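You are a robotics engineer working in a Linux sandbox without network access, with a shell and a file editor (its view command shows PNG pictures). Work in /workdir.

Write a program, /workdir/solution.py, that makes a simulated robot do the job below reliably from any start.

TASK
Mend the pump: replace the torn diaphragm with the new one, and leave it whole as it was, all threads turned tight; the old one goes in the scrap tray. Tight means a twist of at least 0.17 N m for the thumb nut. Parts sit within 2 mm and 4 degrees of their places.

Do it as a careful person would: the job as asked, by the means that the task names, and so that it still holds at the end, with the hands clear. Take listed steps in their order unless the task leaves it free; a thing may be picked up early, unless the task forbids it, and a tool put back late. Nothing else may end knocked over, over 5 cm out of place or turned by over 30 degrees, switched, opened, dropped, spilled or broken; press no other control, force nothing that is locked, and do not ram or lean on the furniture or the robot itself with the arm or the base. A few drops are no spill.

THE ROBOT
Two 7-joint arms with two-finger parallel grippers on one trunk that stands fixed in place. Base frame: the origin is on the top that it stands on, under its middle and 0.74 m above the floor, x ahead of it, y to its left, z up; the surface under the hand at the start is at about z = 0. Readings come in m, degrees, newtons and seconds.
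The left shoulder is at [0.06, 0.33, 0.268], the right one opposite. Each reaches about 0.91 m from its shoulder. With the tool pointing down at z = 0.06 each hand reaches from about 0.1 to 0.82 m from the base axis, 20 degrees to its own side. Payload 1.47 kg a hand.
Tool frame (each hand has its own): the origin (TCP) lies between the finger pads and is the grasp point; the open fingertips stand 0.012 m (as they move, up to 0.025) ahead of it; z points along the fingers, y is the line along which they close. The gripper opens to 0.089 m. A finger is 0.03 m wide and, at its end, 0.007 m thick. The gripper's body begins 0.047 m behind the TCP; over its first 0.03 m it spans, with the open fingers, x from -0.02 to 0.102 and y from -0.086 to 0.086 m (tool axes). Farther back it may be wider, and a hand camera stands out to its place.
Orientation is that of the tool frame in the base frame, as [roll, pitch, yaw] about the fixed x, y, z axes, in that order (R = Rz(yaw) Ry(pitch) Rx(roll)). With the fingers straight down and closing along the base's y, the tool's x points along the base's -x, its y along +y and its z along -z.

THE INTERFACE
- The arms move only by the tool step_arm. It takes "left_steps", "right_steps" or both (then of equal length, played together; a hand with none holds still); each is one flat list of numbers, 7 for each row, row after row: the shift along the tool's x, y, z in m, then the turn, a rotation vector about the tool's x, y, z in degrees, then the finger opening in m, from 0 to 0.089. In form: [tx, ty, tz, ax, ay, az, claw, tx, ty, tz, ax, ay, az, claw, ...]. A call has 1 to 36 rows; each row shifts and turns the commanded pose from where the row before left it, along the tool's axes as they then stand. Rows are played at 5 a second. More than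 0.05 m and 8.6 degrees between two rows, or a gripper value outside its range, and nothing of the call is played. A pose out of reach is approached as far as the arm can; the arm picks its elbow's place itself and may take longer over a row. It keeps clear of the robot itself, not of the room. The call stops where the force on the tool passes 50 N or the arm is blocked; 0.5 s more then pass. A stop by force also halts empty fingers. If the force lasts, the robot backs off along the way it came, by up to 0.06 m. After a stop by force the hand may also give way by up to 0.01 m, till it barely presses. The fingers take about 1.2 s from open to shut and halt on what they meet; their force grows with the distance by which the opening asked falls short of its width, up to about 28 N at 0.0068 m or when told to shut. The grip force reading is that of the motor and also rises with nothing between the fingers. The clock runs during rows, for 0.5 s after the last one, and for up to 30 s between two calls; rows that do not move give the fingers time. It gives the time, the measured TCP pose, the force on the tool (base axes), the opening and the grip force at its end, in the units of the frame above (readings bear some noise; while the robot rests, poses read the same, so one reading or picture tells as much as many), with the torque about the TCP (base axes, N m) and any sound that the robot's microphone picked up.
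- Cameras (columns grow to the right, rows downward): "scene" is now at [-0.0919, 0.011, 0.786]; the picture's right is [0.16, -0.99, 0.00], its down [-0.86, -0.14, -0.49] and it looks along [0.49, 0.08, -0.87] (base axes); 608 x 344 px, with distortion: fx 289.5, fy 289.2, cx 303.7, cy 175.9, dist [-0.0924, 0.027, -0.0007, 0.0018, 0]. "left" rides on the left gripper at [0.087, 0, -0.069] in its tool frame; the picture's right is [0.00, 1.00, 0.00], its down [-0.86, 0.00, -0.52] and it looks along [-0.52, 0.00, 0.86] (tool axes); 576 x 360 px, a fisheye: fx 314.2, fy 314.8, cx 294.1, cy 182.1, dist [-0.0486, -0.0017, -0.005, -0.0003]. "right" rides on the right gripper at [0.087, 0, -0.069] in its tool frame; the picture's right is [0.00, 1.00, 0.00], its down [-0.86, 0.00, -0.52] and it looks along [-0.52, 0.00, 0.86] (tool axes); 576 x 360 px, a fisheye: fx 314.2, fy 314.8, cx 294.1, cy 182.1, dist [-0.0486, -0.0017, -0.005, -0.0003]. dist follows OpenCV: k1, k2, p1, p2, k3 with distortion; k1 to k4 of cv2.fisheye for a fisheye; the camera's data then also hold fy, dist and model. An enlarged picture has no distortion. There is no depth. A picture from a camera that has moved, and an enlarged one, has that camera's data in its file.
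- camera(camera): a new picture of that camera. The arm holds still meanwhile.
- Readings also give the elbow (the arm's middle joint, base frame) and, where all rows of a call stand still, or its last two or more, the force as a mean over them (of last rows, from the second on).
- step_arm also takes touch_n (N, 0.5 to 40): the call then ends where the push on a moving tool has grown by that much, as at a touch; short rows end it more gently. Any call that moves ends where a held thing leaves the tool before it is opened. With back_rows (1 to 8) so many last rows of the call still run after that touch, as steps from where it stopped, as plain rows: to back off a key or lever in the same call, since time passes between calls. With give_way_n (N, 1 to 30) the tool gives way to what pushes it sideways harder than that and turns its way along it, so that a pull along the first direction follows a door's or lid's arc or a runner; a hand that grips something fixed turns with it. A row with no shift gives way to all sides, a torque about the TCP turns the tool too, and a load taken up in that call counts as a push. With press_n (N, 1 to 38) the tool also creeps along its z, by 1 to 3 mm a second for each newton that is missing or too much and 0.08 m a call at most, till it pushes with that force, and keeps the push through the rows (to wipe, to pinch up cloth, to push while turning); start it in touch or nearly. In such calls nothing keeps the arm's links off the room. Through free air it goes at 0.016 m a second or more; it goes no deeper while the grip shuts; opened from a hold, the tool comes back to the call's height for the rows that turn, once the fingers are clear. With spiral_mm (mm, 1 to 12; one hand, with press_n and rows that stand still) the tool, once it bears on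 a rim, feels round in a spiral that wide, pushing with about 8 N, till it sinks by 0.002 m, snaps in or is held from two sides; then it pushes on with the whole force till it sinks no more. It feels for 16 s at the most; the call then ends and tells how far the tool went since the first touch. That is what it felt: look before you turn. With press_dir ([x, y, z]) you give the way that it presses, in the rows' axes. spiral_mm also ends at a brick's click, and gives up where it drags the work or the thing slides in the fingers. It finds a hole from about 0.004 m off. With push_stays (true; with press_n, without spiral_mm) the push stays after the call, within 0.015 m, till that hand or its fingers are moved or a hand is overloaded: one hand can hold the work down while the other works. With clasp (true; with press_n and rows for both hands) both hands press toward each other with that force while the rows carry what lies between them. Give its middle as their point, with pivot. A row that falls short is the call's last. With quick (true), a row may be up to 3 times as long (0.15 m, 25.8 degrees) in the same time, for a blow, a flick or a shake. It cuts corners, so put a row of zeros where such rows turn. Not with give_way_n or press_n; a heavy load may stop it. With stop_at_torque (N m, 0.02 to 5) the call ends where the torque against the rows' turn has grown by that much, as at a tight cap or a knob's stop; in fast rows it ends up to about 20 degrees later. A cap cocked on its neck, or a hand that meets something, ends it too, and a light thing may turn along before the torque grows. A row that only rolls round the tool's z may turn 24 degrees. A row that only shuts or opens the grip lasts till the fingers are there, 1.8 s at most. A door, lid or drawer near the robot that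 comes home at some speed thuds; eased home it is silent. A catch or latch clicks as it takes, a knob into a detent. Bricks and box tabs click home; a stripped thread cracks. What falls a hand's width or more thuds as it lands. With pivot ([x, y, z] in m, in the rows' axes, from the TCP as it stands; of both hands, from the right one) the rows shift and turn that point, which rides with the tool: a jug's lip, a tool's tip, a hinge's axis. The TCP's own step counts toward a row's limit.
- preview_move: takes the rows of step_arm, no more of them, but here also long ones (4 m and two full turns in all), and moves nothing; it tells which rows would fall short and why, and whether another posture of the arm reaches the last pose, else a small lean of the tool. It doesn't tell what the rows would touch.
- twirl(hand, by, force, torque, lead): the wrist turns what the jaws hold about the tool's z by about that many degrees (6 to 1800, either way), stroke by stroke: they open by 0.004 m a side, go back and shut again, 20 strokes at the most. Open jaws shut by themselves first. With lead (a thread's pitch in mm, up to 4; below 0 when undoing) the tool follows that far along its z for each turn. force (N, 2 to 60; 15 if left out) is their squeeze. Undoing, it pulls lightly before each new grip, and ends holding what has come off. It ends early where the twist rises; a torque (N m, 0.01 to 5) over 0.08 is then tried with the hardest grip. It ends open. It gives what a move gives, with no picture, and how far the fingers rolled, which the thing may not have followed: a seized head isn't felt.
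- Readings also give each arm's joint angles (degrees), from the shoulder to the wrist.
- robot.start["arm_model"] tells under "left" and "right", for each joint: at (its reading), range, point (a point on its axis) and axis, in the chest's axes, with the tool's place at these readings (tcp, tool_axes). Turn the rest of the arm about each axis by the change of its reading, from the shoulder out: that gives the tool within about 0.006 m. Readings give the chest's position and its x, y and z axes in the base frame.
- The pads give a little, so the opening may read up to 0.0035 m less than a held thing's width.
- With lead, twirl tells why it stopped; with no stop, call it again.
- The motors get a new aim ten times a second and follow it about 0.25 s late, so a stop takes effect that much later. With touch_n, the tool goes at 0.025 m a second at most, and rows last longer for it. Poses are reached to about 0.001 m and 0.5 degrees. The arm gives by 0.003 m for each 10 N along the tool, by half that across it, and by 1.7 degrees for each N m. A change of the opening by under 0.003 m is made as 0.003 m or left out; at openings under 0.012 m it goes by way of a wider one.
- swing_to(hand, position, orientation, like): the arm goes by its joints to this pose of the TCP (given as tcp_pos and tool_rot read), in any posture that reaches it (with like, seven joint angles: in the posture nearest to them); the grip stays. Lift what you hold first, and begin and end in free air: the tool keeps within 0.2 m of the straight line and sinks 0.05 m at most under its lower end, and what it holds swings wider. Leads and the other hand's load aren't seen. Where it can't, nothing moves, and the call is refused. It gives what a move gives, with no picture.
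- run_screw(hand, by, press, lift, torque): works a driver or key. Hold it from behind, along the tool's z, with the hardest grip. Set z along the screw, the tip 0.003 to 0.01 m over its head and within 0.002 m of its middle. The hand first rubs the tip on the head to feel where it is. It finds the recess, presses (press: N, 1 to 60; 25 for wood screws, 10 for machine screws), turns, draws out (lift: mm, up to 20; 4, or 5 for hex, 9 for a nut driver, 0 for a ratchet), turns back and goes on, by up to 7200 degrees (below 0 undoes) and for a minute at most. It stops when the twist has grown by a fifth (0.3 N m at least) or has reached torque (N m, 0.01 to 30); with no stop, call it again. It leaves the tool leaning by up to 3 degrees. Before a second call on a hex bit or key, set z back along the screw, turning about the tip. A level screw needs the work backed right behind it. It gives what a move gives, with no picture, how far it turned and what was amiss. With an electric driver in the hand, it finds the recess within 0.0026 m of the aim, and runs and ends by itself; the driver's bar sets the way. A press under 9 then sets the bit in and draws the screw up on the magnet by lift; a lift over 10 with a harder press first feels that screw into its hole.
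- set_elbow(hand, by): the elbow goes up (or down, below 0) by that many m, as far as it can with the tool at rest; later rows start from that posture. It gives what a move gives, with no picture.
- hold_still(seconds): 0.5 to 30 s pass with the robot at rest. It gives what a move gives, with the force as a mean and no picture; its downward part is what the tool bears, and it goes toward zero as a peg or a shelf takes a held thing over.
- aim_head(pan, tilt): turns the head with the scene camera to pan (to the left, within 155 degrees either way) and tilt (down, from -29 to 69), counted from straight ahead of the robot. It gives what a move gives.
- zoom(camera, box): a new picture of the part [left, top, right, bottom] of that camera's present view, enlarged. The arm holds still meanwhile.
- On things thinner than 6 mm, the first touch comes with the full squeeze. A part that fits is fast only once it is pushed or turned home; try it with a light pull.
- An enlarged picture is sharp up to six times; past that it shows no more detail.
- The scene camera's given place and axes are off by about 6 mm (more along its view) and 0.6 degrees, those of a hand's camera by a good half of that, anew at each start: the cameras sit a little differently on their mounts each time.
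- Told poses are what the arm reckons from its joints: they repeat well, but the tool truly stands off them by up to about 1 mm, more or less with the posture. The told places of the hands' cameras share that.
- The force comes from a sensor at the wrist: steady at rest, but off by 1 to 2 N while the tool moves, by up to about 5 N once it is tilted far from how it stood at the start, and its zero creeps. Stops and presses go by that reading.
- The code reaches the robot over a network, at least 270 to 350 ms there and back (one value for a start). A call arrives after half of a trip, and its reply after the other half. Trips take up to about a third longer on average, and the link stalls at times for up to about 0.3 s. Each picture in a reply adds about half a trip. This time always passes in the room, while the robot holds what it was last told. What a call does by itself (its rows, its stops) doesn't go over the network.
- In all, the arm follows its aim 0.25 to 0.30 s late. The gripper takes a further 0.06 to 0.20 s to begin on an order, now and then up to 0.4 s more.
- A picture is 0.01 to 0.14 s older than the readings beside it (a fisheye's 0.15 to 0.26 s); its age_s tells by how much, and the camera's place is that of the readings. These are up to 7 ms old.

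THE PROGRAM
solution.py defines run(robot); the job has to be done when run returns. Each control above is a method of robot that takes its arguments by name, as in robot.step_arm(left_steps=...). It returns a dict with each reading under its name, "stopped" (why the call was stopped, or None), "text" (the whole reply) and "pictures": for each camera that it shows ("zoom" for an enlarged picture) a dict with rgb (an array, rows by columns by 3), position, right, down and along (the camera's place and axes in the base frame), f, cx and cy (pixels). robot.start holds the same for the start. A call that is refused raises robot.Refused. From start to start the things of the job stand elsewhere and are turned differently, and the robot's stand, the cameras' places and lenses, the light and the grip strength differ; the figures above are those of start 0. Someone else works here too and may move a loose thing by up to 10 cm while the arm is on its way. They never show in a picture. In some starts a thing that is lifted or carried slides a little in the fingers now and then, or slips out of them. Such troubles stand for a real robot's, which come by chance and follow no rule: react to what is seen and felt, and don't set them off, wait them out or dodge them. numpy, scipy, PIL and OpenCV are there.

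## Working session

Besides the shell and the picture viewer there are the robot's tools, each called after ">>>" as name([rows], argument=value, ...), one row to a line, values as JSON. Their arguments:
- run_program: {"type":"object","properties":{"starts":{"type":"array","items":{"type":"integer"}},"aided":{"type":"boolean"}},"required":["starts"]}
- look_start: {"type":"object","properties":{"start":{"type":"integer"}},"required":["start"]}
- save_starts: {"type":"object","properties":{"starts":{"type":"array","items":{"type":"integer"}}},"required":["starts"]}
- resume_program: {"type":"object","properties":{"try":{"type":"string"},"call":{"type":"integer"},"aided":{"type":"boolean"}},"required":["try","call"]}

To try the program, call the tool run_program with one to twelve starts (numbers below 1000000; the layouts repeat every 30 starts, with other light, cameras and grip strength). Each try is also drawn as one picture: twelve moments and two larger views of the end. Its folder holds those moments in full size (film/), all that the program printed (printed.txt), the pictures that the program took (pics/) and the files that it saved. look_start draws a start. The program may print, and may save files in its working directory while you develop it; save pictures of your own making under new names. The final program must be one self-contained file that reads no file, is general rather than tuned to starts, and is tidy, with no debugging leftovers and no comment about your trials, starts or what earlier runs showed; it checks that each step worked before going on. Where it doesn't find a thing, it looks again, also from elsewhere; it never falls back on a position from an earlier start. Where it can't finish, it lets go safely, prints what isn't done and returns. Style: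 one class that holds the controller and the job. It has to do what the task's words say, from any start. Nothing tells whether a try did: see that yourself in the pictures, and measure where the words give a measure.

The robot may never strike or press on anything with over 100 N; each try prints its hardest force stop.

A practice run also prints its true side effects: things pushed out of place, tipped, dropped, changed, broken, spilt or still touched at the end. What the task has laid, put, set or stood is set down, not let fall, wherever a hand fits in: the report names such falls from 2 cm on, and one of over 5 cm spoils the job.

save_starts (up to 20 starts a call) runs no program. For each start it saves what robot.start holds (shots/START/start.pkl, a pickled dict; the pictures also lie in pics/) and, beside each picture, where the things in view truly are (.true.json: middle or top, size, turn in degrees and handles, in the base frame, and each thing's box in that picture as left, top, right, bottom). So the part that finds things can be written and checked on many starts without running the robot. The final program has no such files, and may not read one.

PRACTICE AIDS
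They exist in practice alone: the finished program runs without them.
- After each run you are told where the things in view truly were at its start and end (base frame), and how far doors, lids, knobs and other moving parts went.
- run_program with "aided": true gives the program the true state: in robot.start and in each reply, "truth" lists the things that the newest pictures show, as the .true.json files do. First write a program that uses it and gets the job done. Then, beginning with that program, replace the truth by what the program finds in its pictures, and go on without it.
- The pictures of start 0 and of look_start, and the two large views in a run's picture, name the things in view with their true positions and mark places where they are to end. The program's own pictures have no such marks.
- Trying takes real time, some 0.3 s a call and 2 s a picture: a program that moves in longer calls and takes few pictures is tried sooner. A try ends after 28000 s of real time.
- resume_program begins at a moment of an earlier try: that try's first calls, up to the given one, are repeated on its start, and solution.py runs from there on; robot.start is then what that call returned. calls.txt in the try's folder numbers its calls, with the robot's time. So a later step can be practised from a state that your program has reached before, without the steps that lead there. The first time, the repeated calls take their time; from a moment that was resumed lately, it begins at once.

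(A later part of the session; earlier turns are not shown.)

```bash
cd /workdir && ls && wc -l main.py && sed -n 1,420p main.py
```

```text
build.py
c1.py
cal0.pkl
cal25_left.pkl
cal25_right.pkl
crop.py
dev
edit1.py
edit2.py
geo.py
main.py
main_v1.py
main_v2.py
main_v3.py
main_v4.py
mont.py
o1.py
o2.py
o3.py
o4.py
o5.py
o6.py
o7.py
o8.py
off.py
pics
pq.sh
pr.sh
r1.txt
r2.txt
rec.py
rec2.py
runs
shots
solution.py
start0
summ.py
surv_left.pkl
surv_right.pkl
t1.py
t2.py
t3.py
t4.py
t5.py
1422 main.py
"""Mend the pump: take it apart, swap the diaphragm, build it up again and tighten the nuts.

Things are described as a few solids each. The same description is used to find a thing in a
picture (by colour first, then by its edges) and to keep the gripper clear of it.
Poses are 4 x 4 matrices in the base frame, in metres; angles are in degrees.
"""
from itertools import islice, product
from types import SimpleNamespace as Record

import cv2
import numpy as np
from numpy.linalg import inv, norm
from scipy.spatial.transform import Rotation

MM = 0.001
SIDE = {"left": 1, "right": -1}
OTHER = {"left": "right", "right": "left"}
SHOULDER = np.array([0.06, 0.33])
REST = np.array([0.33, 0.42, 0.35])     # the left hand's place out of the way
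MEETING = np.array([0.33, 0, 0.22])     # where one hand passes a part to the other
TRAVEL_Z = 0.15                         # the TCP clears the pump here, with any part in hand
HOVER_TIPS = 0.04                       # the fingertips clear every loose part here
STUD_TOP = 0.098
THREAD_PITCH = 1 * MM
THREAD_LENGTH = 6 * MM                  # how far a nut rises before it is free
STROKE = 300                            # wrist roll between two grips of a nut
STROKES = 12                            # more than the thread's length takes
TWIST_AIM = 0.32                        # N m; a nut is tight from 0.17 on, but single readings chatter
TWIST_LEAST = 0.24                      # enough where the fingers slip on the knurl before that
CELL = 3 * MM                           # the bench is mapped in cells of this size
LEVEL = 2 * MM                          # and the room over it in layers of this height
BENCH = np.stack(np.meshgrid(np.arange(-0.1, 0.7, CELL), np.arange(-0.6, 0.6, CELL)), axis=-1)
TRIES = 5


def frame(shift=(0, 0, 0), turn=(0, 0, 0)):
    pose = np.eye(4)
    pose[:3, :3] = Rotation.from_rotvec(turn, degrees=True).as_matrix()
    pose[:3, 3] = shift
    return pose


def upright(position, yaw=0):
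    return frame(position, (0, 0, yaw))


def pointing_down(position, heading):
    """The tool pose with the fingers straight down and the camera's side toward the heading."""
    return upright(position, heading) @ frame(turn=(180, 0, 0))


def raised(pose, height):
    return frame((0, 0, height)) @ pose


def apply(pose, points):
    return points @ np.swapaxes(pose[..., :3, :3], -1, -2) + pose[..., None, :3, 3]


def yaw_of(pose):
    return np.degrees(np.arctan2(pose[1, 0], pose[0, 0]))


def turn_of(pose):
    return Rotation.from_matrix(pose[:3, :3]).as_rotvec(degrees=True)


def turn_between(before, after):
    """The shortest turn that takes one direction to another."""
    axis = np.cross(before, after) + (0, 1e-12, 0)
    return axis / norm(axis) * np.degrees(np.arctan2(norm(axis), np.dot(before, after)))


def tilt_of(pose):
    return norm(turn_between((0, 0, 1), pose[:3, 2]))


def lean_of(tool):
    return turn_between((0, 0, -1), tool[:3, 2])


def heading_of(tool):
    return yaw_of(frame(turn=-lean_of(tool)) @ tool)


def wrap(angle, period=360):
    return (angle + period / 2) % period - period / 2


def ramp(value, low, high):
    return np.clip((value - low) / (high - low), 0, 1)


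def span(half, step):
    return np.arange(-(half // step), half // step + 1) * step


def some(points, count):
    """An even scatter from among many points."""
    return points[(np.arange(count) * 0.618034 % 1 * len(points)).astype(int)]


def block(x, y, z, colour=None, corner=0, wall=np.inf, edges=True):
    """An upright solid from its extents in mm, with rounded corners and hollow if asked."""
    low, high = np.sort(np.array([x, y, z], float) * MM, axis=1).T
    return Record(middle=(low + high) / 2, half=(high - low) / 2, corner=corner * MM,
                  wall=wall * MM, colour=colour, edges=edges)


def disc(radius, z, colour=None, y=0, **more):
    return block((-radius, radius), (y - radius, y + radius), z, colour, radius, **more)


def corners_of(solid):
    return solid.middle + solid.half * list(product((-1, 1), repeat=3))


def probes_of(solid):
    """Points all through a solid's box, about a centimetre apart."""
    steps = [np.linspace(-half, half, int(half / 0.006) + 2) for half in solid.half]
    return solid.middle + list(product(*steps))


def rim(solid):
    """Points along a solid's outline in plan, and the outline's direction at each."""
    straight, radius = solid.half[:2] - solid.corner, solid.corner
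    points, tangents = [], []
    for quarter, signs in enumerate([(1, 1), (-1, 1), (-1, -1), (1, -1)]):
        count = int(np.ceil(radius / MM))
        angles = (quarter + (np.arange(count) + 0.5) / max(count, 1)) * np.pi / 2
        for normal in np.c_[np.cos(angles), np.sin(angles)]:
            points.append(straight * signs + radius * normal)
            tangents.append((-normal[1], normal[0]))
        along = np.array([(-1, 0), (0, -1), (1, 0), (0, 1)][quarter])
        start = straight * signs + radius * np.array([along[1], -along[0]])
        for distance in np.arange(MM, 2 * straight[quarter % 2], 2 * MM):
            points.append(start + distance * along)
            tangents.append(along)
    return np.array(points) + solid.middle[:2], np.array(tangents, float)


def solid_at(solids, points, margin=0.0):
    """The index of the last solid that holds each point, or -1."""
    index = np.full(points.shape[:-1], -1)
    for number, solid in enumerate(solids):
        beyond = np.abs(points - solid.middle) - solid.half
        plan = beyond[..., :2] + solid.corner
        gap = norm(np.maximum(plan, 0), axis=-1) + np.minimum(plan.max(-1), 0) - solid.corner
        index[(gap < margin) & (gap > -solid.wall - margin) & (beyond[..., 2] < min(margin, 0))] = number
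    return index


def shadowed(solids, points, eye):
    """Which points have one of the solids between them and the eye."""
    hidden = np.zeros(len(points), bool)
    rays = eye - points + 1e-9
    for solid in solids:
        walls = np.array([(solid.middle + side * solid.half - points) / rays for side in (-1, 1)])
        enter, leave = np.maximum(walls.min(0).max(1), 0), walls.max(0).min(1)
        hit = (leave > enter) & ~hidden
        shares = np.linspace(enter[hit], leave[hit], 14, axis=1)[:, 1:-1, None]
        hidden[hit] = (solid_at([solid], points[hit, None] + shares * rays[hit, None], -0.05 * MM) == 0).any(1)
    return hidden


def top_of(thing, pose, plan, margin=0.0):
    """The height of a thing's upper surface over points in plan, and the solid that forms it."""
    heights = apply(pose, thing.corners)[:, 2]
    levels = np.arange(heights.max() - MM / 2, heights.min(), -MM)
    columns = np.dstack([np.repeat(plan[:, None], len(levels), 1), np.tile(levels, (len(plan), 1))])
    index = solid_at(thing.solids, apply(inv(pose), columns), margin)
    first = (index >= 0).argmax(1)
    index = index[np.arange(len(plan)), first]
    return np.where(index >= 0, levels[first] + MM / 2, 0), index


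def handle(side, middle, width, depth, pitches=(0, 0), slides=(0,)):
    """A place to grip a thing, in mm: the fingertips go from that side to a depth past the middle.

    The tool may be pitched about the line between its pads within the given range, and slid along.
    """
    turn = frame(turn={"above": (180, 0, 0), "beside": (90, 0, 0), "below": (0, 0, 0)}[side])
    return Record(side=side, pose=upright(np.array(middle) * MM, -90) @ turn, width=width * MM,
                  opening=(width + (20 if width > 50 else 16)) * MM, depth=depth * MM,
                  pitches=np.arange(pitches[0], pitches[1] + 1, 10), slides=np.array(slides) * MM)


def describe(name, solids, period, threaded=False, handles=(), **more):
    """A thing with its edges; period is the turn after which it looks the same (0: round)."""
    edges, tangents = [], []
    for solid in (s for s in solids if s.edges):
        low, high = solid.middle[2] - solid.half[2], solid.middle[2] + solid.half[2]
        points, along = rim(solid)
        for z in (low, high):
            edges += [(*point, z) for point in points]
            tangents += [(*direction, 0) for direction in along]
        if not solid.corner:
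            for signs, z in product(product((-1, 1), (-1, 1)), np.arange(low + MM, high, 2 * MM)):
                edges.append((*(solid.middle[:2] + solid.half[:2] * signs), z))
                tangents.append((0, 0, 1))
    edges = np.array(edges)
    return Record(name=name, solids=solids, period=period, edges=edges, tangents=np.array(tangents),
                  corners=np.concatenate([corners_of(solid) for solid in solids]),
                  radius=norm(edges[:, :2], axis=1).max(), height=edges[:, 2].max(),
                  middle=np.array([(0, 0, edges[:, 2].max() / 2)]), colour=solids[0].colour,
                  threaded=threaded, handles=handles, pose=None, lost=False, **more)


class PumpMender:
    """The controller of both arms and the job that it does."""

    def __init__(self, robot):
        self.robot = robot
        self.state = robot.start
        self.hand = "left"
        self.opening = {hand: min(robot.start[hand + "_finger_gap"], 0.089) for hand in SIDE}
        self.mount = {hand: inv(self.tool(hand)) @ self.told_pose(robot.start["pictures"][hand])
                      for hand in SIDE}
        self.scene_shift = np.eye(4)
        self.bench_colour = {}
        self.pump_for = {}
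        self.clutter = np.zeros(BENCH.shape[:2])
        self.held = None
        self.in_hand = None
        self.held_gap = 0.0
        self.clearness = 1.0
        self.describe_things()

    # ------------------------------------------------------------------ the things of the job

    def describe_things(self):
        """Sizes in mm. The pump's x runs from its stack to its motor, its y along the studs."""
        wide, long, studs, valves = (-27, 27), (-37, 37), (-29, 29), (-11.5, 11.5)
        base = [block((-40, 125), (-55, 55), (0, 4), "slate"), block((27, 95), (-17, 17), (4, 45), edges=False)]
        base += [disc(3, (50, STUD_TOP / MM), y=y) for y in studs]

        def plate(z):
            return ([block(wide, long, (z, z + 20), "pale")] + [disc(3.5, (z, z + 20), y=y) for y in studs]
                    + [disc(7, (z + 14, z + 20), y=y) for y in valves])

        def head(z):
            barbs = [block((-19 * s, -13 * s), (37 * s, 50 * s), (z + 6, z + 12), "brass", edges=False)
                     for s in (-1, 1)]
            return ([block(wide, long, (z, z + 18), "dark")] + [disc(3.5, (z, z + 18), y=y) for y in studs]
                    + [disc(7.5, (z, z + 10), y=y) for y in valves] + barbs)

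        def nut(z, y=0):
            return [disc(7, (z, z + 5), "brass", y), disc(12.5, (z + 5, z + 15), "brass", y),
                    disc(3.25, (z, z + 15), y=y)]

        def part(name, solids, period, y, z, handles, threaded=False):
            top = handles[0]
            grip_z = top.pose[2, 3] - top.depth + self.fingertip(top.width)
            return describe(name, solids, period, threaded, handles, seat=frame((0, y * MM, z * MM)),
                            opening=top.opening, grip_z=grip_z)

        def slab(name, solids, z, height):
            return part(name, solids, 180, 0, z, [
                handle("above", (0, 0, height / 2), 54, height / 2 - 3, (-20, 60), (0, -18, 18)),
                handle("below", (0, 22, height / 2), 54, 1, (-20, 20)),
                handle("beside", (17, 0, height / 2), height, 6, (-40, 40), (0, -18, 18))])

        def diaphragm(name, colour):
            return part(name, [disc(21, (0, 4), colour), disc(8, (4, 14))], 0, 0, 46, [
                handle("above", (0, 0, 10), 16, 4), handle("below", (0, 0, 2), 42, 1, (-20, 20))])

        self.whole_pump = describe("pump", base + [block(wide, long, (4, 50), "pale")]
                                   + plate(50) + head(70) + nut(88, -29) + nut(88, 29), 360)
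        self.pump = describe("pump body", base + [block(wide, long, (4, 46)), block(wide, long, (46, 50), wall=5)], 360)
        self.tray = describe("scrap tray", [block((-50, 50), (-38, 38), (0, 4), "brass", 7, edges=False),
                                            block((-53, 53), (-40.5, 40.5), (0, 20), "brass", 8, 3, edges=False),
                                            block((-55, 55), (-42.5, 42.5), (20, 20.5), "brass", 10, 4)], 180)
        self.old = diaphragm("torn diaphragm", "pale")
        self.new = diaphragm("new diaphragm", "red")
        self.plate = slab("valve plate", plate(0), 50, 20)
        self.head = slab("pump head", head(0), 70, 18)
        self.nuts = [part(name + " thumb nut", nut(0), 0, y, 88, [
            handle("above", (0, 0, 10), 24, 6.5, (-20, 200)), handle("below", (0, 0, 2.5), 14, 1)], True)
            for name, y in zip(("first", "second"), studs)]
        self.valves = [part(name + " valve", [disc(7, (0, 16), "blue"), disc(4.5, (15, 16), "dark")], 0, y, 64, [
            handle("above", (0, 0, 12), 14, 4, (-20, 100)), handle("below", (0, 0, 4), 14, 1)])
            for name, y in zip(("first", "second"), valves)]
        self.things = [self.pump, self.tray, self.old, self.new, self.plate, self.head, *self.nuts, *self.valves]

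    def others(self, thing):
        """The other things that stand at known places."""
        return [other for other in self.things
                if other is not thing and other is not self.held and other.pose is not None and not other.lost]

    def seat_of(self, thing):
        return self.pump.pose @ thing.seat

    def risen(self, thing):
        return thing.pose[2, 3] - self.seat_of(thing)[2, 3]

    def on_seat(self, thing):
        """Whether the thing was last known to be at its place in the pump, or above it."""
        offset = inv(self.seat_of(thing)) @ thing.pose
        square = not thing.period or abs(wrap(yaw_of(offset), 180)) < 8
        return square and tilt_of(offset) < 8 and norm(offset[:2, 3]) < 3 * MM and offset[2, 3] > -5 * MM

    @staticmethod
    def fingertip(gap):
        """How far the fingertips stand ahead of the TCP at an opening."""
        return np.interp(gap, (0.024, 0.04, 0.054, 0.07, 0.089), (0.0254, 0.0244, 0.0224, 0.0189, 0.0124))

    def fingers(self, gap):
        """The fingers and their links at an opening, as solids in the tool frame."""
        tip, inner = self.fingertip(gap) / MM, gap / MM / 2
        parts = [(13, 0, 8, 0), (16, 0, 15, 15), (18, 4, 30, 35), (20, 15, 50, 52)]
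        return [block((-half, half), (side * (inner + near), side * (inner + far)), (tip - back - 25, tip - back))
                for (half, near, far, back), side in product(parts, (-1, 1))]

    def hand_probes(self, *gaps):
        """Points of the whole hand and wrist, with the fingers at these openings."""
        body = [block((-20, 102), (-86, 86), (-77, -47)), block((-45, 45), (-45, 45), (-200, -130))]
        return np.concatenate([probes_of(solid) for solid in sum(map(self.fingers, gaps), body)])

    # ------------------------------------------------------------------ moving

    def call(self, control, **arguments):
        self.state = getattr(self.robot, control)(**arguments)
        return self.state["stopped"]

    def read(self, name):
        return np.array(self.state[f"{self.hand}_{name}"])

    def tool(self, hand=None):
        hand = hand or self.hand
        turn = Rotation.from_euler("xyz", self.state[hand + "_tool_rot"], degrees=True)
        return frame(self.state[hand + "_tcp_pos"], turn.as_rotvec(degrees=True))

    def wind(self):
        """How far the wrist is from the middle of its range; it grows with the heading."""
        return SIDE[self.hand] * self.read("joint angles")[6]

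    def flat(self, steps):
        """Rows in whole tenths of a millimetre and of a degree; each makes up for the one before."""
        rows, owed = [], np.eye(4)
        for step in steps:
            wanted = owed @ step
            shift, turn = wanted[:3, 3].round(4), turn_of(wanted).round(1)
            owed = inv(frame(shift, turn)) @ wanted
            rows += [*shift, *turn, self.opening[self.hand]]
        return {self.hand + "_steps": [float(value) for value in rows]}

    def play(self, steps, **options):
        """Plays steps given in the tool frame. Returns why they were stopped, or None."""
        for first in range(0, len(steps), 36):
            stopped = self.call("step_arm", **self.flat(steps[first:first + 36]), **options)
            if stopped:
                return stopped
        return None

    def steps_to(self, goal, pace, turn_pace=8.0):
        """A straight way to a pose that turns the way round in which the wrist has room."""
        start = self.tool()
        turn = wrap(heading_of(goal) - heading_of(start) + self.wind()) - self.wind()
        shift, tilt = goal[:3, 3] - start[:3, 3], lean_of(goal) - lean_of(start)
        count = int(max(norm(shift) / pace, (abs(turn) + norm(tilt)) / turn_pace)) + 1
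        poses = [frame(start[:3, 3] + share * shift, lean_of(start) + share * tilt)
                 @ pointing_down((0, 0, 0), heading_of(start) + share * turn)
                 for share in np.linspace(0, 1, count + 1)]
        return [inv(before) @ after for before, after in zip(poses, poses[1:])]

    def move(self, goal, pace=0.03, **options):
        return self.play(self.steps_to(goal, pace), **options)

    def lift(self, height, pace=0.02, **options):
        return self.move(raised(self.tool(), height), pace, **options)

    def roll(self, angle, advance=0.0, pace=23.5, **options):
        count = int(abs(angle) / pace) + 1
        return self.play([frame((0, 0, advance / count), (0, 0, angle / count))] * count, **options)

    def jaws(self, opening):
        self.opening[self.hand] = opening
        self.play([frame()])

    def reaches(self, goal):
        """Whether the arm can get over a pose, down to it and up again."""
        drop = max(TRAVEL_Z - goal[2, 3], 0)
        steps = self.steps_to(raised(goal, drop), 0.05, 20)
        steps += [frame(goal[2, :3] * way * drop / 3) for way in (-1, -1, -1, 1, 1, 1)]
        return "short" not in self.robot.preview_move(**self.flat(steps))["text"]

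    def travel(self, goal):
        """Goes up, over and down to a pose. Returns whether it got there."""
        start, points = self.tool(), self.hand_probes(0.04)
        if self.held:
            points = np.r_[points, apply(self.in_hand, self.held.edges)]
        poses = [start, goal]
        if norm(lean_of(start)) > 20:
            poses.insert(1, pointing_down(start[:3, 3], heading_of(start)))
        level = max(TRAVEL_Z, start[2, 3], goal[2, 3], *(STUD_TOP + 0.02 - (points @ pose[2, :3]).min() for pose in poses))
        for leg in [raised(pose, level - pose[2, 3]) for pose in poses] + [goal]:
            way = inv(self.tool()) @ leg
            if norm(way[:3, 3]) < 3 * MM and norm(turn_of(way)) < 1.5:
                continue
            if self.move(leg) or norm(self.tool()[:3, 3] - leg[:3, 3]) > 5 * MM:
                return False
        return True

    def rest(self):
        place = REST * (1, SIDE[self.hand], 1)
        if norm(self.tool()[:3, 3] - place) > 0.02:
            self.travel(pointing_down(place, -110 * SIDE[self.hand]))

    def use(self, hand):
        if hand != self.hand:
            self.rest()
            self.hand = hand
        self.pump.pose = self.pump_for.get(hand, self.pump.pose)

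    def ease(self, hand, places):
        """How far places in plan lie inside the part of the bench on which a hand works well."""
        places = np.asarray(places)[..., :2] * (1, SIDE[hand])
        distance = norm(places - SHOULDER, axis=-1)
        return np.min([distance - 0.21, 0.72 - distance, places @ (1, 0.6) - 0.08], axis=0)
```

```bash
cd /workdir && sed -n 420,900p main.py
```

```text
    def use_hand_for(self, *places):
        """Keeps the present hand if it reaches the places well, else takes the better one."""
        ease = {hand: self.ease(hand, places).min() for hand in SIDE}
        if ease[self.hand] < 0.03:
            self.use(max(ease, key=ease.get))

    # ------------------------------------------------------------------ pictures

    @staticmethod
    def told_pose(picture):
        pose = np.eye(4)
        pose[:3] = np.stack([picture[key] for key in ("right", "down", "along", "position")], axis=1)
        return pose

    def look(self, middle, radius, camera=None):
        """An enlarged picture of a ball of that radius, with the maps that finding needs."""
        camera = camera or self.hand
        if camera == "scene":
            lens = self.robot.camera(camera=camera)["pictures"][camera]
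            pose = self.scene_shift @ self.told_pose(lens)
        else:
            self.call("hold_still", seconds=0.5)
            lens = self.robot.start["pictures"][camera]
            pose = self.tool() @ self.mount[camera]
        ray = apply(inv(pose), np.array([middle]))[0]
        size = np.array(lens["rgb"].shape[1::-1])
        centre = lens["f"] * np.arctan2(ray[:2], ray[2]) + (lens["cx"], lens["cy"])
        half = np.clip(lens["f"] * np.arctan(radius / norm(ray)), 30, size[1] / 2)
        centre = np.clip(centre, half, size - half)
        box = [int(value) for value in (*(centre - half), *(centre + half))]
        picture = self.robot.zoom(camera=camera, box=box)["pictures"]["zoom"]
        view = Record(camera=camera, pose=pose, tool=self.tool(), gap=float(self.read("finger_gap")),
                      rgb=picture["rgb"].astype(np.float32), f=picture["f"],
                      centre=np.array([picture["cx"], picture["cy"]]))
        self.prepare(view)
        return view

    def prepare(self, view):
        """Marks what the gripper hides and sorts the colours, relative to the bench's own."""
        view.hidden = np.zeros(view.rgb.shape[:2], np.float32)
        if view.camera != "scene":
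            for solid in self.fingers(view.gap):
                self.cover(view, view.hidden, apply(view.tool, corners_of(solid)))
        red, green, blue = np.log(cv2.GaussianBlur(view.rgb, (0, 0), 1) + 4).transpose(2, 0, 1)
        tones = np.dstack([red - green, blue - green, green])
        if view.camera not in self.bench_colour:
            usual = np.median(tones[::4, ::4], axis=(0, 1))
            self.bench_colour[view.camera] = np.median(tones[norm((tones - usual)[..., :2], axis=2) < 0.2], axis=0)
        warm, cool, light = (tones - self.bench_colour[view.camera]).transpose(2, 0, 1)
        grey = ramp(cool, 0.04, 0.16) * ramp(warm, -0.6, -0.45)
        glare = ramp(view.rgb.max(2), 232, 248)
        colours = dict(bench=ramp(abs(warm), 0.2, 0.12) * ramp(abs(cool), 0.26, 0.16) * ramp(light, -1.1, -0.8),
                       red=ramp(warm, 0.28, 0.45) * ramp(cool, -0.5, -0.3),
                       brass=np.maximum(ramp(cool, -0.25, -0.5), 0.6 * glare),
                       blue=ramp(warm, -0.4, -0.6),
                       slate=ramp(cool, 0.25, 0.42) * ramp(light, -0.1, -0.4),
                       dark=grey * ramp(light, -0.3, -0.6),
                       pale=grey * ramp(light, -0.8, -0.5))
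        view.colours = {name: (share * (1 - view.hidden)).astype(np.float32) for name, share in colours.items()}

    @staticmethod
    def project(view, points):
        return view.f * points[..., :2] / np.maximum(points[..., 2:], 0.01) + view.centre

    def cover(self, view, mask, points):
        pixels = self.project(view, apply(inv(view.pose), points))
        cv2.fillConvexPoly(mask, cv2.convexHull(pixels.round().astype(np.int32)), 1)

    @staticmethod
    def sample(image, pixels, outside=0):
        flat = pixels.reshape(-1, *pixels.shape[-2:]).astype(np.float32)
        values = cv2.remap(image, flat, None, cv2.INTER_LINEAR, borderValue=outside)
        return values.reshape(pixels.shape[:-1] + image.shape[2:])

    def contrast(self, view, pixels, normals, blur):
        """The step in colour across the given directions at these pixels, in grey levels."""
        smooth = cv2.GaussianBlur(view.rgb, (0, 0), blur)
        slopes = [self.sample(cv2.Sobel(smooth, -1, 1 - axis, axis), pixels) * normals[..., axis, None]
                  for axis in (0, 1)]
        return norm(slopes[0] + slopes[1], axis=-1) * blur / 4

    def visible_edges(self, view, thing, seen):
        """The edge points in sight of a thing at a pose in the camera's frame, and their normals."""
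        clear = ~shadowed(thing.solids, thing.edges, inv(seen)[:3, 3])
        points = apply(seen, thing.edges)
        pixels = self.project(view, points)
        in_tool = apply(inv(view.tool) @ view.pose, points)
        between_fingers = (abs(in_tool[:, 1]) < view.gap / 2) & (view.camera != "scene")
        covered = self.sample(view.hidden, pixels, outside=2)
        clear &= (covered < 0.5) | ((covered < 1.01) & between_fingers)
        tangents = self.project(view, apply(seen, thing.edges + 0.1 * MM * thing.tangents)) - pixels
        normals = tangents[:, ::-1] * (1, -1) / (norm(tangents, axis=1)[:, None] + 1e-9)
        return thing.edges[clear], normals[clear]

    def snap(self, views, thing, poses, tolerance):
        """Of many poses close together, the number of that whose edges lie best on the pictures'."""
        scores = np.zeros(len(poses))
        for view in views:
            seen = inv(view.pose) @ poses
            usual = seen[len(seen) // 2]
            edges, normals = self.visible_edges(view, thing, usual)
            if len(edges) >= 10:
                blur = np.clip(tolerance * view.f / usual[2, 3], 1, 8)
                step = self.contrast(view, self.project(view, apply(seen, edges)), normals, blur)
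                scores += (step / (step + 20)).mean(1)
        return scores.argmax() if scores.any() else len(poses) // 2

    def match(self, view, thing, seen, reach):
        """Looks across each edge of the thing for the picture's edge, up to reach away."""
        edges, normals = self.visible_edges(view, thing, seen)
        if len(edges) < 10:
            return None
        points = apply(seen, edges)
        scale = view.f / points[:, 2]
        offsets = np.linspace(-1, 1, 41) * np.maximum(reach * scale, 3)[:, None]
        pixels = self.project(view, points)[:, None] + offsets[..., None] * normals[:, None]
        step = self.contrast(view, pixels, normals[:, None], 1.2)
        best = (step * np.exp(-np.linspace(-0.6, 0.6, 41) ** 2)).argmax(1)
        rows = np.arange(len(edges))
        weight = step[rows, best] / (step[rows, best] + 12) * (best % 40 > 0)
        return Record(edges=edges, normals=normals, pixels=pixels[rows, best], weight=weight, scale=scale)

    def fit(self, views, thing, seen_at, spread, first=None):
        """Adjusts numbers until the thing's edges lie on those of the pictures.

        seen_at(numbers, view) is the thing's pose in that camera's frame, spread how far each
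        number may well be from zero. Returns the numbers and how well each edge point agrees.
        """
        spread = np.array(spread, float)
        numbers = np.zeros(len(spread))

        def errors(trial):
            return np.concatenate([
                ((self.project(view, apply(seen_at(trial * spread, view), m.edges)) - m.pixels) * m.normals).sum(1)
                / m.scale for view, m in zip(views, matches)]) / MM

        for reach in (2.5, 1.8, 1.2, 0.8):
            poses = first or [seen_at(numbers * spread, view) for view in views]
            matches = [self.match(view, thing, seen, reach * MM) for view, seen in zip(views, poses)]
            if None in matches:
                return numbers * spread, np.zeros(1)
            strength = np.concatenate([m.weight for m in matches])
            blur = np.concatenate([np.maximum(0.25, 0.6 / m.scale / MM) for m in matches])
            for width in (8, 4, 2, 1) if first else (reach / 2, reach / 3):
                error = errors(numbers)
                slopes = np.array([errors(numbers + 0.01 * unit) - error for unit in np.eye(len(spread))]) / 0.01
                weighted = slopes * strength / (1 + (error / width) ** 2)
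                numbers -= np.linalg.solve(weighted @ slopes.T + np.eye(len(spread)), weighted @ error + numbers)
            first = None
        return numbers * spread, strength * np.exp(-0.5 * (errors(numbers) / blur) ** 2)

    def settle(self, views, thing, pose, spread):
        """Fits a pose to pictures; spread holds three shifts and three turns in the base's axes."""
        middle = frame(apply(pose, thing.middle)[0])

        def moved(numbers):
            return middle @ frame(numbers[:3], numbers[3:]) @ inv(middle) @ pose

        numbers, agreements = self.fit(views, thing, lambda x, view: inv(view.pose) @ moved(x), spread)
        return moved(numbers), agreements

    def snap_near(self, views, thing, pose, reach, depth=0.0):
        """Shifts and turns a pose to where the edges lie best, within reach in plan and depth in height."""
        step = max(reach / (6 if depth else 12), MM / 2, depth / 6)
        middle = frame(apply(pose, thing.middle)[0])
        turns = np.array([upright((0, 0, 0), yaw) for yaw in (span(5, 2.5) if thing.period else [0])])
        shifts = np.array(list(product(span(reach, step), span(reach, step), span(depth, 1.5 * step))))
        nearby = np.repeat(turns[None], len(shifts), axis=0)
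        nearby[..., :3, 3] = shifts[:, None]
        poses = middle @ nearby.reshape(-1, 4, 4) @ inv(middle) @ pose
        return poses[self.snap(views, thing, poses, 0.7 * step)]

    def home_in(self, view, thing, pose, reach, depth=0.0):
        """Finds a thing by its edges within reach of a pose in plan; depth frees its height."""
        pose, agreements = self.settle([view], thing, self.snap_near([view], thing, pose, reach),
                                       (5 * MM, 5 * MM, depth, 0, 0, 5 if thing.period else 0))
        return pose, agreements.mean()

    @staticmethod
    def skin(thing, rest):
        """Points on top of a thing lying in a way, grouped by colour, and a ring just outside it."""
        plan = np.array(list(product(span(thing.radius * 1.5, thing.radius / 12), repeat=2)))
        height, index = top_of(thing, rest, plan)
        colours = np.array([solid.colour for solid in thing.solids] + [None])[index]
        groups = {colour: np.c_[plan, height][colours == colour] for colour in set(colours) - {None}}
        inside = (index >= 0).astype(np.uint8).reshape(int(np.sqrt(len(plan))), -1)
        distance = cv2.distanceTransform(1 - inside, cv2.DIST_L2, 3).ravel()
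        ring = np.c_[plan, np.full(len(plan), np.median(height[index >= 0]))][(distance > 1.5) & (distance < 3.5)]
        total = sum(np.sqrt(len(points)) for points in groups.values())
        patches = [(colour, points, np.sqrt(len(points)) / total) for colour, points in groups.items()]
        return [(colour, apply(inv(rest), some(points, 55)), weight)
                for colour, points, weight in patches + [(thing.colour, ring, -0.5)]]

    def likeness(self, views, skin, poses):
        """How well the pictures' colours suit a thing at each of these poses, up to 1."""
        return sum(weight * self.sample(view.colours[colour],
                                        self.project(view, apply(inv(view.pose) @ poses, points))).mean(-1)
                   for view in views for colour, points, weight in skin) / len(views)

    def guesses(self, views, thing, near, radius, rest, relief=None):
        """The poses within radius of a place at which the colours suit a thing lying in that way.

        It rests on the relief, or else at the height of the place.
        """
        skin = self.skin(thing, rest)
        step = max(min(thing.radius / 8, 8 * MM), radius / 70)
        plan = np.array(list(product(span(radius, step), repeat=2))) + near[:2]
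        symmetry = thing.period if abs(rest[2, 2]) > 0.99 else 360
        layers = []
        for yaw in np.arange(0, symmetry or 1, 7.5 if thing.period else 20):
            turned = upright((0, 0, 0), yaw) @ rest
            floor = np.full(len(plan), near[2])
            if relief is not None:
                points = apply(turned, some(thing.edges, 89))
                floor = (self.on_bench(relief, plan[:, None] + points[:, :2]) - points[:, 2]).max(1)
            layers.append(np.repeat(turned[None], len(plan), axis=0))
            layers[-1][:, :3, 3] += np.c_[plan, floor]
        scores = np.array([self.likeness(views, skin, layer) for layer in layers])
        found = []
        while len(found) < 3 and scores.max() > 0.25:
            layer, place = np.unravel_index(scores.argmax(), scores.shape)
            found.append(Record(pose=layers[layer][place], likeness=scores.max(), skin=skin, reach=1.5 * step))
            scores[:, norm(plan - plan[place], axis=1) < thing.radius * 0.7] = 0
        return found

    def note(self, thing, pose):
        """Takes a pose as the thing's; of two that look the same, the one nearer to the last."""
        if thing.period == 180 and thing.pose is not None and pose[:3, 0] @ thing.pose[:3, 0] < 0:
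            pose = pose @ frame(turn=(0, 0, 180))
        thing.pose, thing.lost = pose, False

    def find(self, view, thing, near, radius):
        """Updates an upright thing's pose from one picture. Returns whether it was seen."""
        found = []
        for guess in self.guesses([view], thing, near, radius, np.eye(4)):
            pose, agreement = self.home_in(view, thing, guess.pose, guess.reach)
            likeness = self.likeness([view], guess.skin, pose)
            if likeness > 0.35 and agreement > 0.25:
                found.append((likeness + agreement, pose))
        if found:
            self.note(thing, max(found, key=lambda entry: entry[0])[1])
        return bool(found)

    @staticmethod
    def rests(thing):
        """Ways in which a thing may lie, each with its middle over the origin."""
        tilts = (20, 44, 65, 90, 115, 142, 160) if thing.handles else ()
        turns = [(0, 0, 0), (0, 180, 0)] + [(0, tilt, 0) for tilt in tilts]
        turns += [(tilt, 0, 0) for tilt in tilts if thing.period]
        for turn in turns if thing.handles else turns[:1]:
            pose = frame(turn=turn)
            yield frame((*-apply(pose, thing.middle)[0, :2], -apply(pose, thing.edges)[:, 2].min())) @ pose

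    def weigh(self, views, thing, pose):
        """Fits a pose freely to several pictures. Returns it and how convincing it is; 1 is enough."""
        for _ in range(2):
            pose, agreements = self.settle(views, thing, pose, (4 * MM,) * 3 + (8,) * 3)
        middle = apply(pose, thing.middle)[0]
        twin = any(norm(apply(other.pose, other.middle) - middle) < 6 * MM for other in self.others(thing))
        likeness = self.likeness(views, self.skin(thing, frame(-middle * (1, 1, 0)) @ pose), pose)
        if twin or self.on_bench(self.clutter, middle[:2]) or likeness < 0.35 or agreements.mean() < 0.33:
            return pose, 0
        sunk = ramp(-apply(pose, thing.edges)[:, 2].min(), 2 * MM, 8 * MM)
        return pose, likeness + 4 * (agreements - 0.2).sum() / len(thing.edges) / len(views) - sunk

    def come_to_rest(self, views, thing, floor):
        """Corrects a thing's pose by what it lies on, since pictures tell heights poorly."""
        middle = frame(apply(thing.pose, thing.middle)[0])
        turn = turn_between(thing.pose[:3, 2], (0, 0, np.sign(thing.pose[2, 2])))
        if norm(turn) < 6:
            thing.pose = middle @ frame(turn=turn) @ inv(middle) @ thing.pose
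        points = apply(thing.pose, thing.edges)
        gap = (points[:, 2] - self.on_bench(cv2.erode(floor, np.ones((3, 3))), points[:, :2])).min()
        if thing.handles and self.on_seat(thing):
            gap = 0 if thing.threaded else self.risen(thing)
        if abs(gap) < 5 * MM:
            thing.pose = self.settle(views, thing, raised(thing.pose, -gap), (3 * MM, 3 * MM, 0, 0, 0, 3))[0]

    def recognise(self, views, thing, near):
        """Finds a thing lying in any way in pictures from several sides. Returns whether it is there."""
        floor = cv2.morphologyEx(self.relief(thing, clutter=False), cv2.MORPH_OPEN, np.ones((4, 4)))
        radius = 0.03 + thing.radius / 2
        guesses = [self.guesses(views, thing, near, radius, rest, floor)[:2] for rest in self.rests(thing)]
        tilted = sorted(sum(guesses[2:], []), key=lambda guess: -guess.likeness)
        poses = [self.snap_near(views, thing, guess.pose, max(guess.reach, 3 * MM), 7 * MM)
                 for guess in sum(guesses[:2], tilted[:10])]
        if thing.handles and norm(self.seat_of(thing)[:2, 3] - near[:2]) < radius:
            poses += [raised(self.seat_of(thing), rise) for rise in (0, 3 * MM, 6 * MM, 10 * MM)]
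        pose, score = max((self.weigh(views, thing, pose) for pose in poses), key=lambda entry: entry[1],
                          default=(None, 0))
        if score < 1:
            return False
        self.note(thing, pose)
        self.come_to_rest(views, thing, floor)
        return True

    def in_sight(self, thing, points, eye):
        """Which points no other thing hides from an eye."""
        return ~np.any([shadowed(other.solids, apply(inv(other.pose), points), apply(inv(other.pose), eye[None])[0])
                        for other in self.others(thing)], axis=0)

    def spots(self, view, thing, near, radius):
        """Places within radius where a picture shows the thing's colour, those of no known thing first."""
        known = np.zeros_like(view.hidden)
        for other in self.others(thing):
            for solid in other.solids:
                if (solid.colour == "brass") == (thing.colour == "brass"):
                    self.cover(view, known, apply(other.pose, corners_of(solid)))
        share = view.colours[thing.colour] * (1 - 0.6 * cv2.dilate(known, np.ones((7, 7))))
        ground = np.dstack([BENCH, self.relief(thing, clutter=False) + thing.middle[0, 2]])
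        wanted = (norm(BENCH - near[:2], axis=2) < radius) & (self.clutter == 0)
        wanted[wanted] = self.in_sight(thing, ground[wanted], view.pose[:3, 3])
        plan = self.sample(share, self.project(view, apply(inv(view.pose), ground))) * wanted
        size = thing.radius / CELL
        scores = cv2.GaussianBlur(plan, (0, 0), size / 2) - 0.6 * cv2.GaussianBlur(plan, (0, 0), 1.5 * size)
        while scores.max() > 0.1:
            place = ground[np.unravel_index(scores.argmax(), scores.shape)]
            scores[norm(BENCH - place[:2], axis=2) < 0.02 + thing.radius] = 0
            yield place

    # ------------------------------------------------------------------ room on the bench

    @staticmethod
    def cells(plan):
        cells = np.clip(np.rint((plan - BENCH[0, 0]) / CELL).astype(int), 0, np.array(BENCH.shape[1::-1]) - 1)
        return cells[..., 1], cells[..., 0]

    def on_bench(self, grid, plan):
        return grid[self.cells(plan)]

    def relief(self, without, clutter=True):
        """The height of everything on the bench but one thing."""
        heights = self.clutter * clutter
        for thing in self.others(without):
            near = norm(BENCH - apply(thing.pose, thing.middle)[0, :2], axis=2) < thing.radius + 3 * CELL
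            heights[near] = np.maximum(heights[near], top_of(thing, thing.pose, BENCH[near], CELL / 3)[0])
        return heights

    def map_clutter(self, view):
        """Takes whatever is neither bare bench nor a known thing as an obstacle; big ones as tall."""
        bare = view.colours["bench"].copy()
        for thing in (self.whole_pump, self.tray, self.new):
            around = thing.corners[:, None] + 6 * MM * np.array(list(product((-1, 1), (-1, 1), (0,))))
            self.cover(view, bare, apply(thing.pose, around.reshape(-1, 3)))
        ground = np.dstack([BENCH, np.zeros(BENCH.shape[:2])])
        taken = self.sample(bare, self.project(view, apply(inv(view.pose), ground))) < 0.5
        taken = cv2.morphologyEx(taken.astype(np.uint8), cv2.MORPH_OPEN, np.ones((3, 3), np.uint8))
        big = cv2.morphologyEx(cv2.morphologyEx(taken, cv2.MORPH_CLOSE, np.ones((5, 5), np.uint8)),
                               cv2.MORPH_OPEN, np.ones((25, 25), np.uint8))
        self.clutter = np.where(big, 0.3, 0.05 * taken)

    @staticmethod
    def distance_to(obstacles):
        return cv2.distanceTransform((~obstacles).astype(np.uint8), cv2.DIST_L2, 5) * CELL

    def clearance(self, relief):
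        """For each layer over the bench, the distance in plan to what reaches up into it; inside, below 0."""
        layers = [relief > level - MM for level in np.arange(0, TRAVEL_Z, LEVEL)]
        return np.array([self.distance_to(layer) - self.distance_to(~layer) for layer in layers])

    def room(self, clearance, points):
        """The least gap beside each set of points."""
        layers = np.clip(points[..., 2] // LEVEL, 0, len(clearance) - 1).astype(int)
        return clearance[(layers, *self.cells(points[..., :2]))].min(-1)

    def awkwardness(self, headings):
        """A cost for headings that wind the wrist far or swing the camera away from the robot."""
        wind = abs(wrap(headings - heading_of(self.tool()) + self.wind()))
        return 0.1 * ramp(wind, 30, 120) + 2 * ramp(wind, 120, 165) + 0.4 * ramp(abs(wrap(headings)), 90, 0)

    def tool_on(self, handle, pitch, depth, slide=0.0):
        """The pose of the tool that grips a handle, in the thing's frame."""
        return handle.pose @ frame((slide, 0, 0), (0, pitch, 0)) @ frame((0, 0, depth - self.fingertip(handle.width)))

    def grips(self, thing, pose):
        """The ways in which the hand has room, or nearly, to grip a thing lying at a pose; the best first.

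        A plain one is from straight above an upright thing, as it is needed at the pump.
        """
        clearance, grips = self.clearance(self.relief(thing)), []
        turns = [upright((0, 0, 0), yaw) for yaw in np.arange(0, 360, thing.period or 15)]
        for handle, tight in product(thing.handles, (False, True)):
            opening = handle.width + 8 * MM if tight else handle.opening
            probes = self.hand_probes(opening)
            for turn, pitch, depth, slide, roll in product(turns, handle.pitches, {handle.depth, MM},
                                                           handle.slides, {0, thing.period}):
                tool = pose @ turn @ self.tool_on(handle, pitch, depth, slide) @ upright((0, 0, 0), roll)
                lean = norm(lean_of(tool))
                if lean > 45 or abs(tool[2, 1]) > 0.5:
                    continue
                gap = self.room(clearance, apply(tool, probes))
                plain = handle.side == "above" and not (pitch or slide) and depth == handle.depth and lean < 0.5
                cost = (self.awkwardness(heading_of(tool)) + ramp(gap, 0.02, 0) + 4 * ramp(gap, 2 * CELL, -2 * CELL)
                        + lean / 60 + abs(pitch) / 80 + 0.3 * (depth < handle.depth) + 0.4 * (tight + bool(slide))
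                        + 1.5 * (not plain))
                if gap > -2.5 * CELL:
                    grips.append(Record(tool=tool, handle=handle, opening=opening, plain=plain, cost=cost))
        return sorted(grips, key=lambda grip: grip.cost)

    def stance(self):
        """The tool pose that sets the held thing on the origin, as upright as the hand allows."""
        down = pointing_down((0, 0, 0), 0)
        turn = turn_between((down @ self.in_hand)[:3, 2], (0, 0, 1))
        for share in np.linspace(min(1, 60 / (norm(turn) + 1e-9)), 0, 13):
            tool = frame(turn=share * turn) @ down
            lowest = apply(tool @ self.in_hand, self.held.edges)[:, 2].min()
            hand = apply(tool, self.hand_probes(self.held_gap, self.held_gap + 0.016))[:, 2].min()
            if hand > lowest - 3 * MM:
                break
        return frame((*-apply(tool @ self.in_hand, self.held.middle)[0, :2], -min(lowest, hand))) @ tool

    def free_place(self, thing):
        """A pose on bare bench near the pump for the held thing, with room to take it up again."""
        relief, pump = self.relief(thing), self.pump.pose[:2, 3]
        free = self.distance_to(relief > 0)
        places = np.array(list(product(span(0.3, 0.012), repeat=2))) + pump
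        around, ease = self.on_bench(free, places) - thing.radius, self.ease(self.hand, places)
        possible = (around > 0.005) & (ease > 0)
        if not possible.any():
            raise RuntimeError(f"there is no room for the {thing.name}")
        places, around, ease = places[possible], around[possible], ease[possible]
        stances = [upright((0, 0, 0), heading) @ self.stance() for heading in np.arange(0, 360, 30)]
        clearance, probes = self.clearance(relief), self.hand_probes(thing.opening)
        gaps = np.array([self.room(clearance, np.c_[places, 0 * ease][:, None]
                                   + np.maximum(apply(stance, probes), (-1, -1, LEVEL))) for stance in stances])
        way = np.linspace(pump, places, 12, axis=1)
        passed_over = (self.on_bench(free, way) < thing.radius).sum(1) / 12 * norm(places - pump, axis=1)
        cost = (self.awkwardness(np.arange(0, 360, 30))[:, None] + 3 * ramp(gaps, 0.025, 0) + ramp(around, 0.04, 0)
                + ramp(ease, 0.06, 0) + 2 * norm(places - pump, axis=1) + 8 * passed_over)
        for _ in range(4 * TRIES):
            heading, place = np.unravel_index(cost.argmin(), cost.shape)
            tool = frame((*places[place], 0)) @ stances[heading]
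            if self.reaches(tool):
                return tool @ self.in_hand
            cost[heading] += 5 * (norm(places - places[place], axis=1) < 0.06)
        raise RuntimeError(f"no free place for the {thing.name} is within reach")

    # ------------------------------------------------------------------ getting to know the bench

    def scan_bench(self):
        """Finds the pump, the tray and the new diaphragm with the scene camera."""
        wanted = [self.whole_pump, self.tray, self.new]
        for pan, tilt in ((0, 60), (30, 58), (-30, 58), (0, 45)):
            self.call("aim_head", pan=pan, tilt=tilt)
            middle = np.array([0.25, 0.3 * np.sin(np.radians(pan)), 0])
            view = self.look(middle, 0.33, "scene")
            for thing in wanted:
                if thing.pose is None:
                    self.find(view, thing, middle, 0.3)
            if all(thing.pose is not None for thing in wanted):
                return view
        missing = [thing.name for thing in wanted if thing.pose is None]
        raise RuntimeError("could not find the " + " and the ".join(missing))

    def survey(self):
        """Views the pump from all round, to get its pose and the hand camera's true mounting."""
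        pump, hand = self.whole_pump, self.hand
        for start in (135, 115):
            views, poses = [], []
            for turn, height in ((0, 0.2), (85, 0.15), (170, 0.2), (255, 0.15)):
                heading = yaw_of(self.tool()) + start - turn - self.wind()
                go = self.move if turn else self.travel
                go(pointing_down(pump.pose[:3, 3] + (0, 0, height), heading))
                view = self.look(pump.pose[:3, 3] + (0, 0, 0.05), 0.1 if views else 0.16)
                pose, agreement = self.home_in(view, pump, pump.pose, 0.03, depth=4 * MM)
                if agreement > 0.4:
                    views.append(view)
                    poses.append(pose)
            if len(views) < 3:
                continue
            guess = upright((*np.mean([pose[:2, 3] for pose in poses], axis=0), 0), yaw_of(poses[0]))
            numbers, agreements = self.fit(
                views, pump, lambda x, v: inv(v.pose @ frame(x[:3], x[3:6])) @ guess @ upright((*x[6:8], 0), x[8]),
                [4 * MM] * 3 + [0.3] * 3 + [0.02, 0.02, 5], [inv(v.pose) @ pose for v, pose in zip(views, poses)])
            if agreements.mean() > 0.25:
                self.mount[hand] = self.mount[hand] @ frame(numbers[:3], numbers[3:6])
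                pump.pose = self.pump_for[hand] = guess @ upright((*numbers[6:8], 0), numbers[8])
                return
        raise RuntimeError("could not measure the pump")
```

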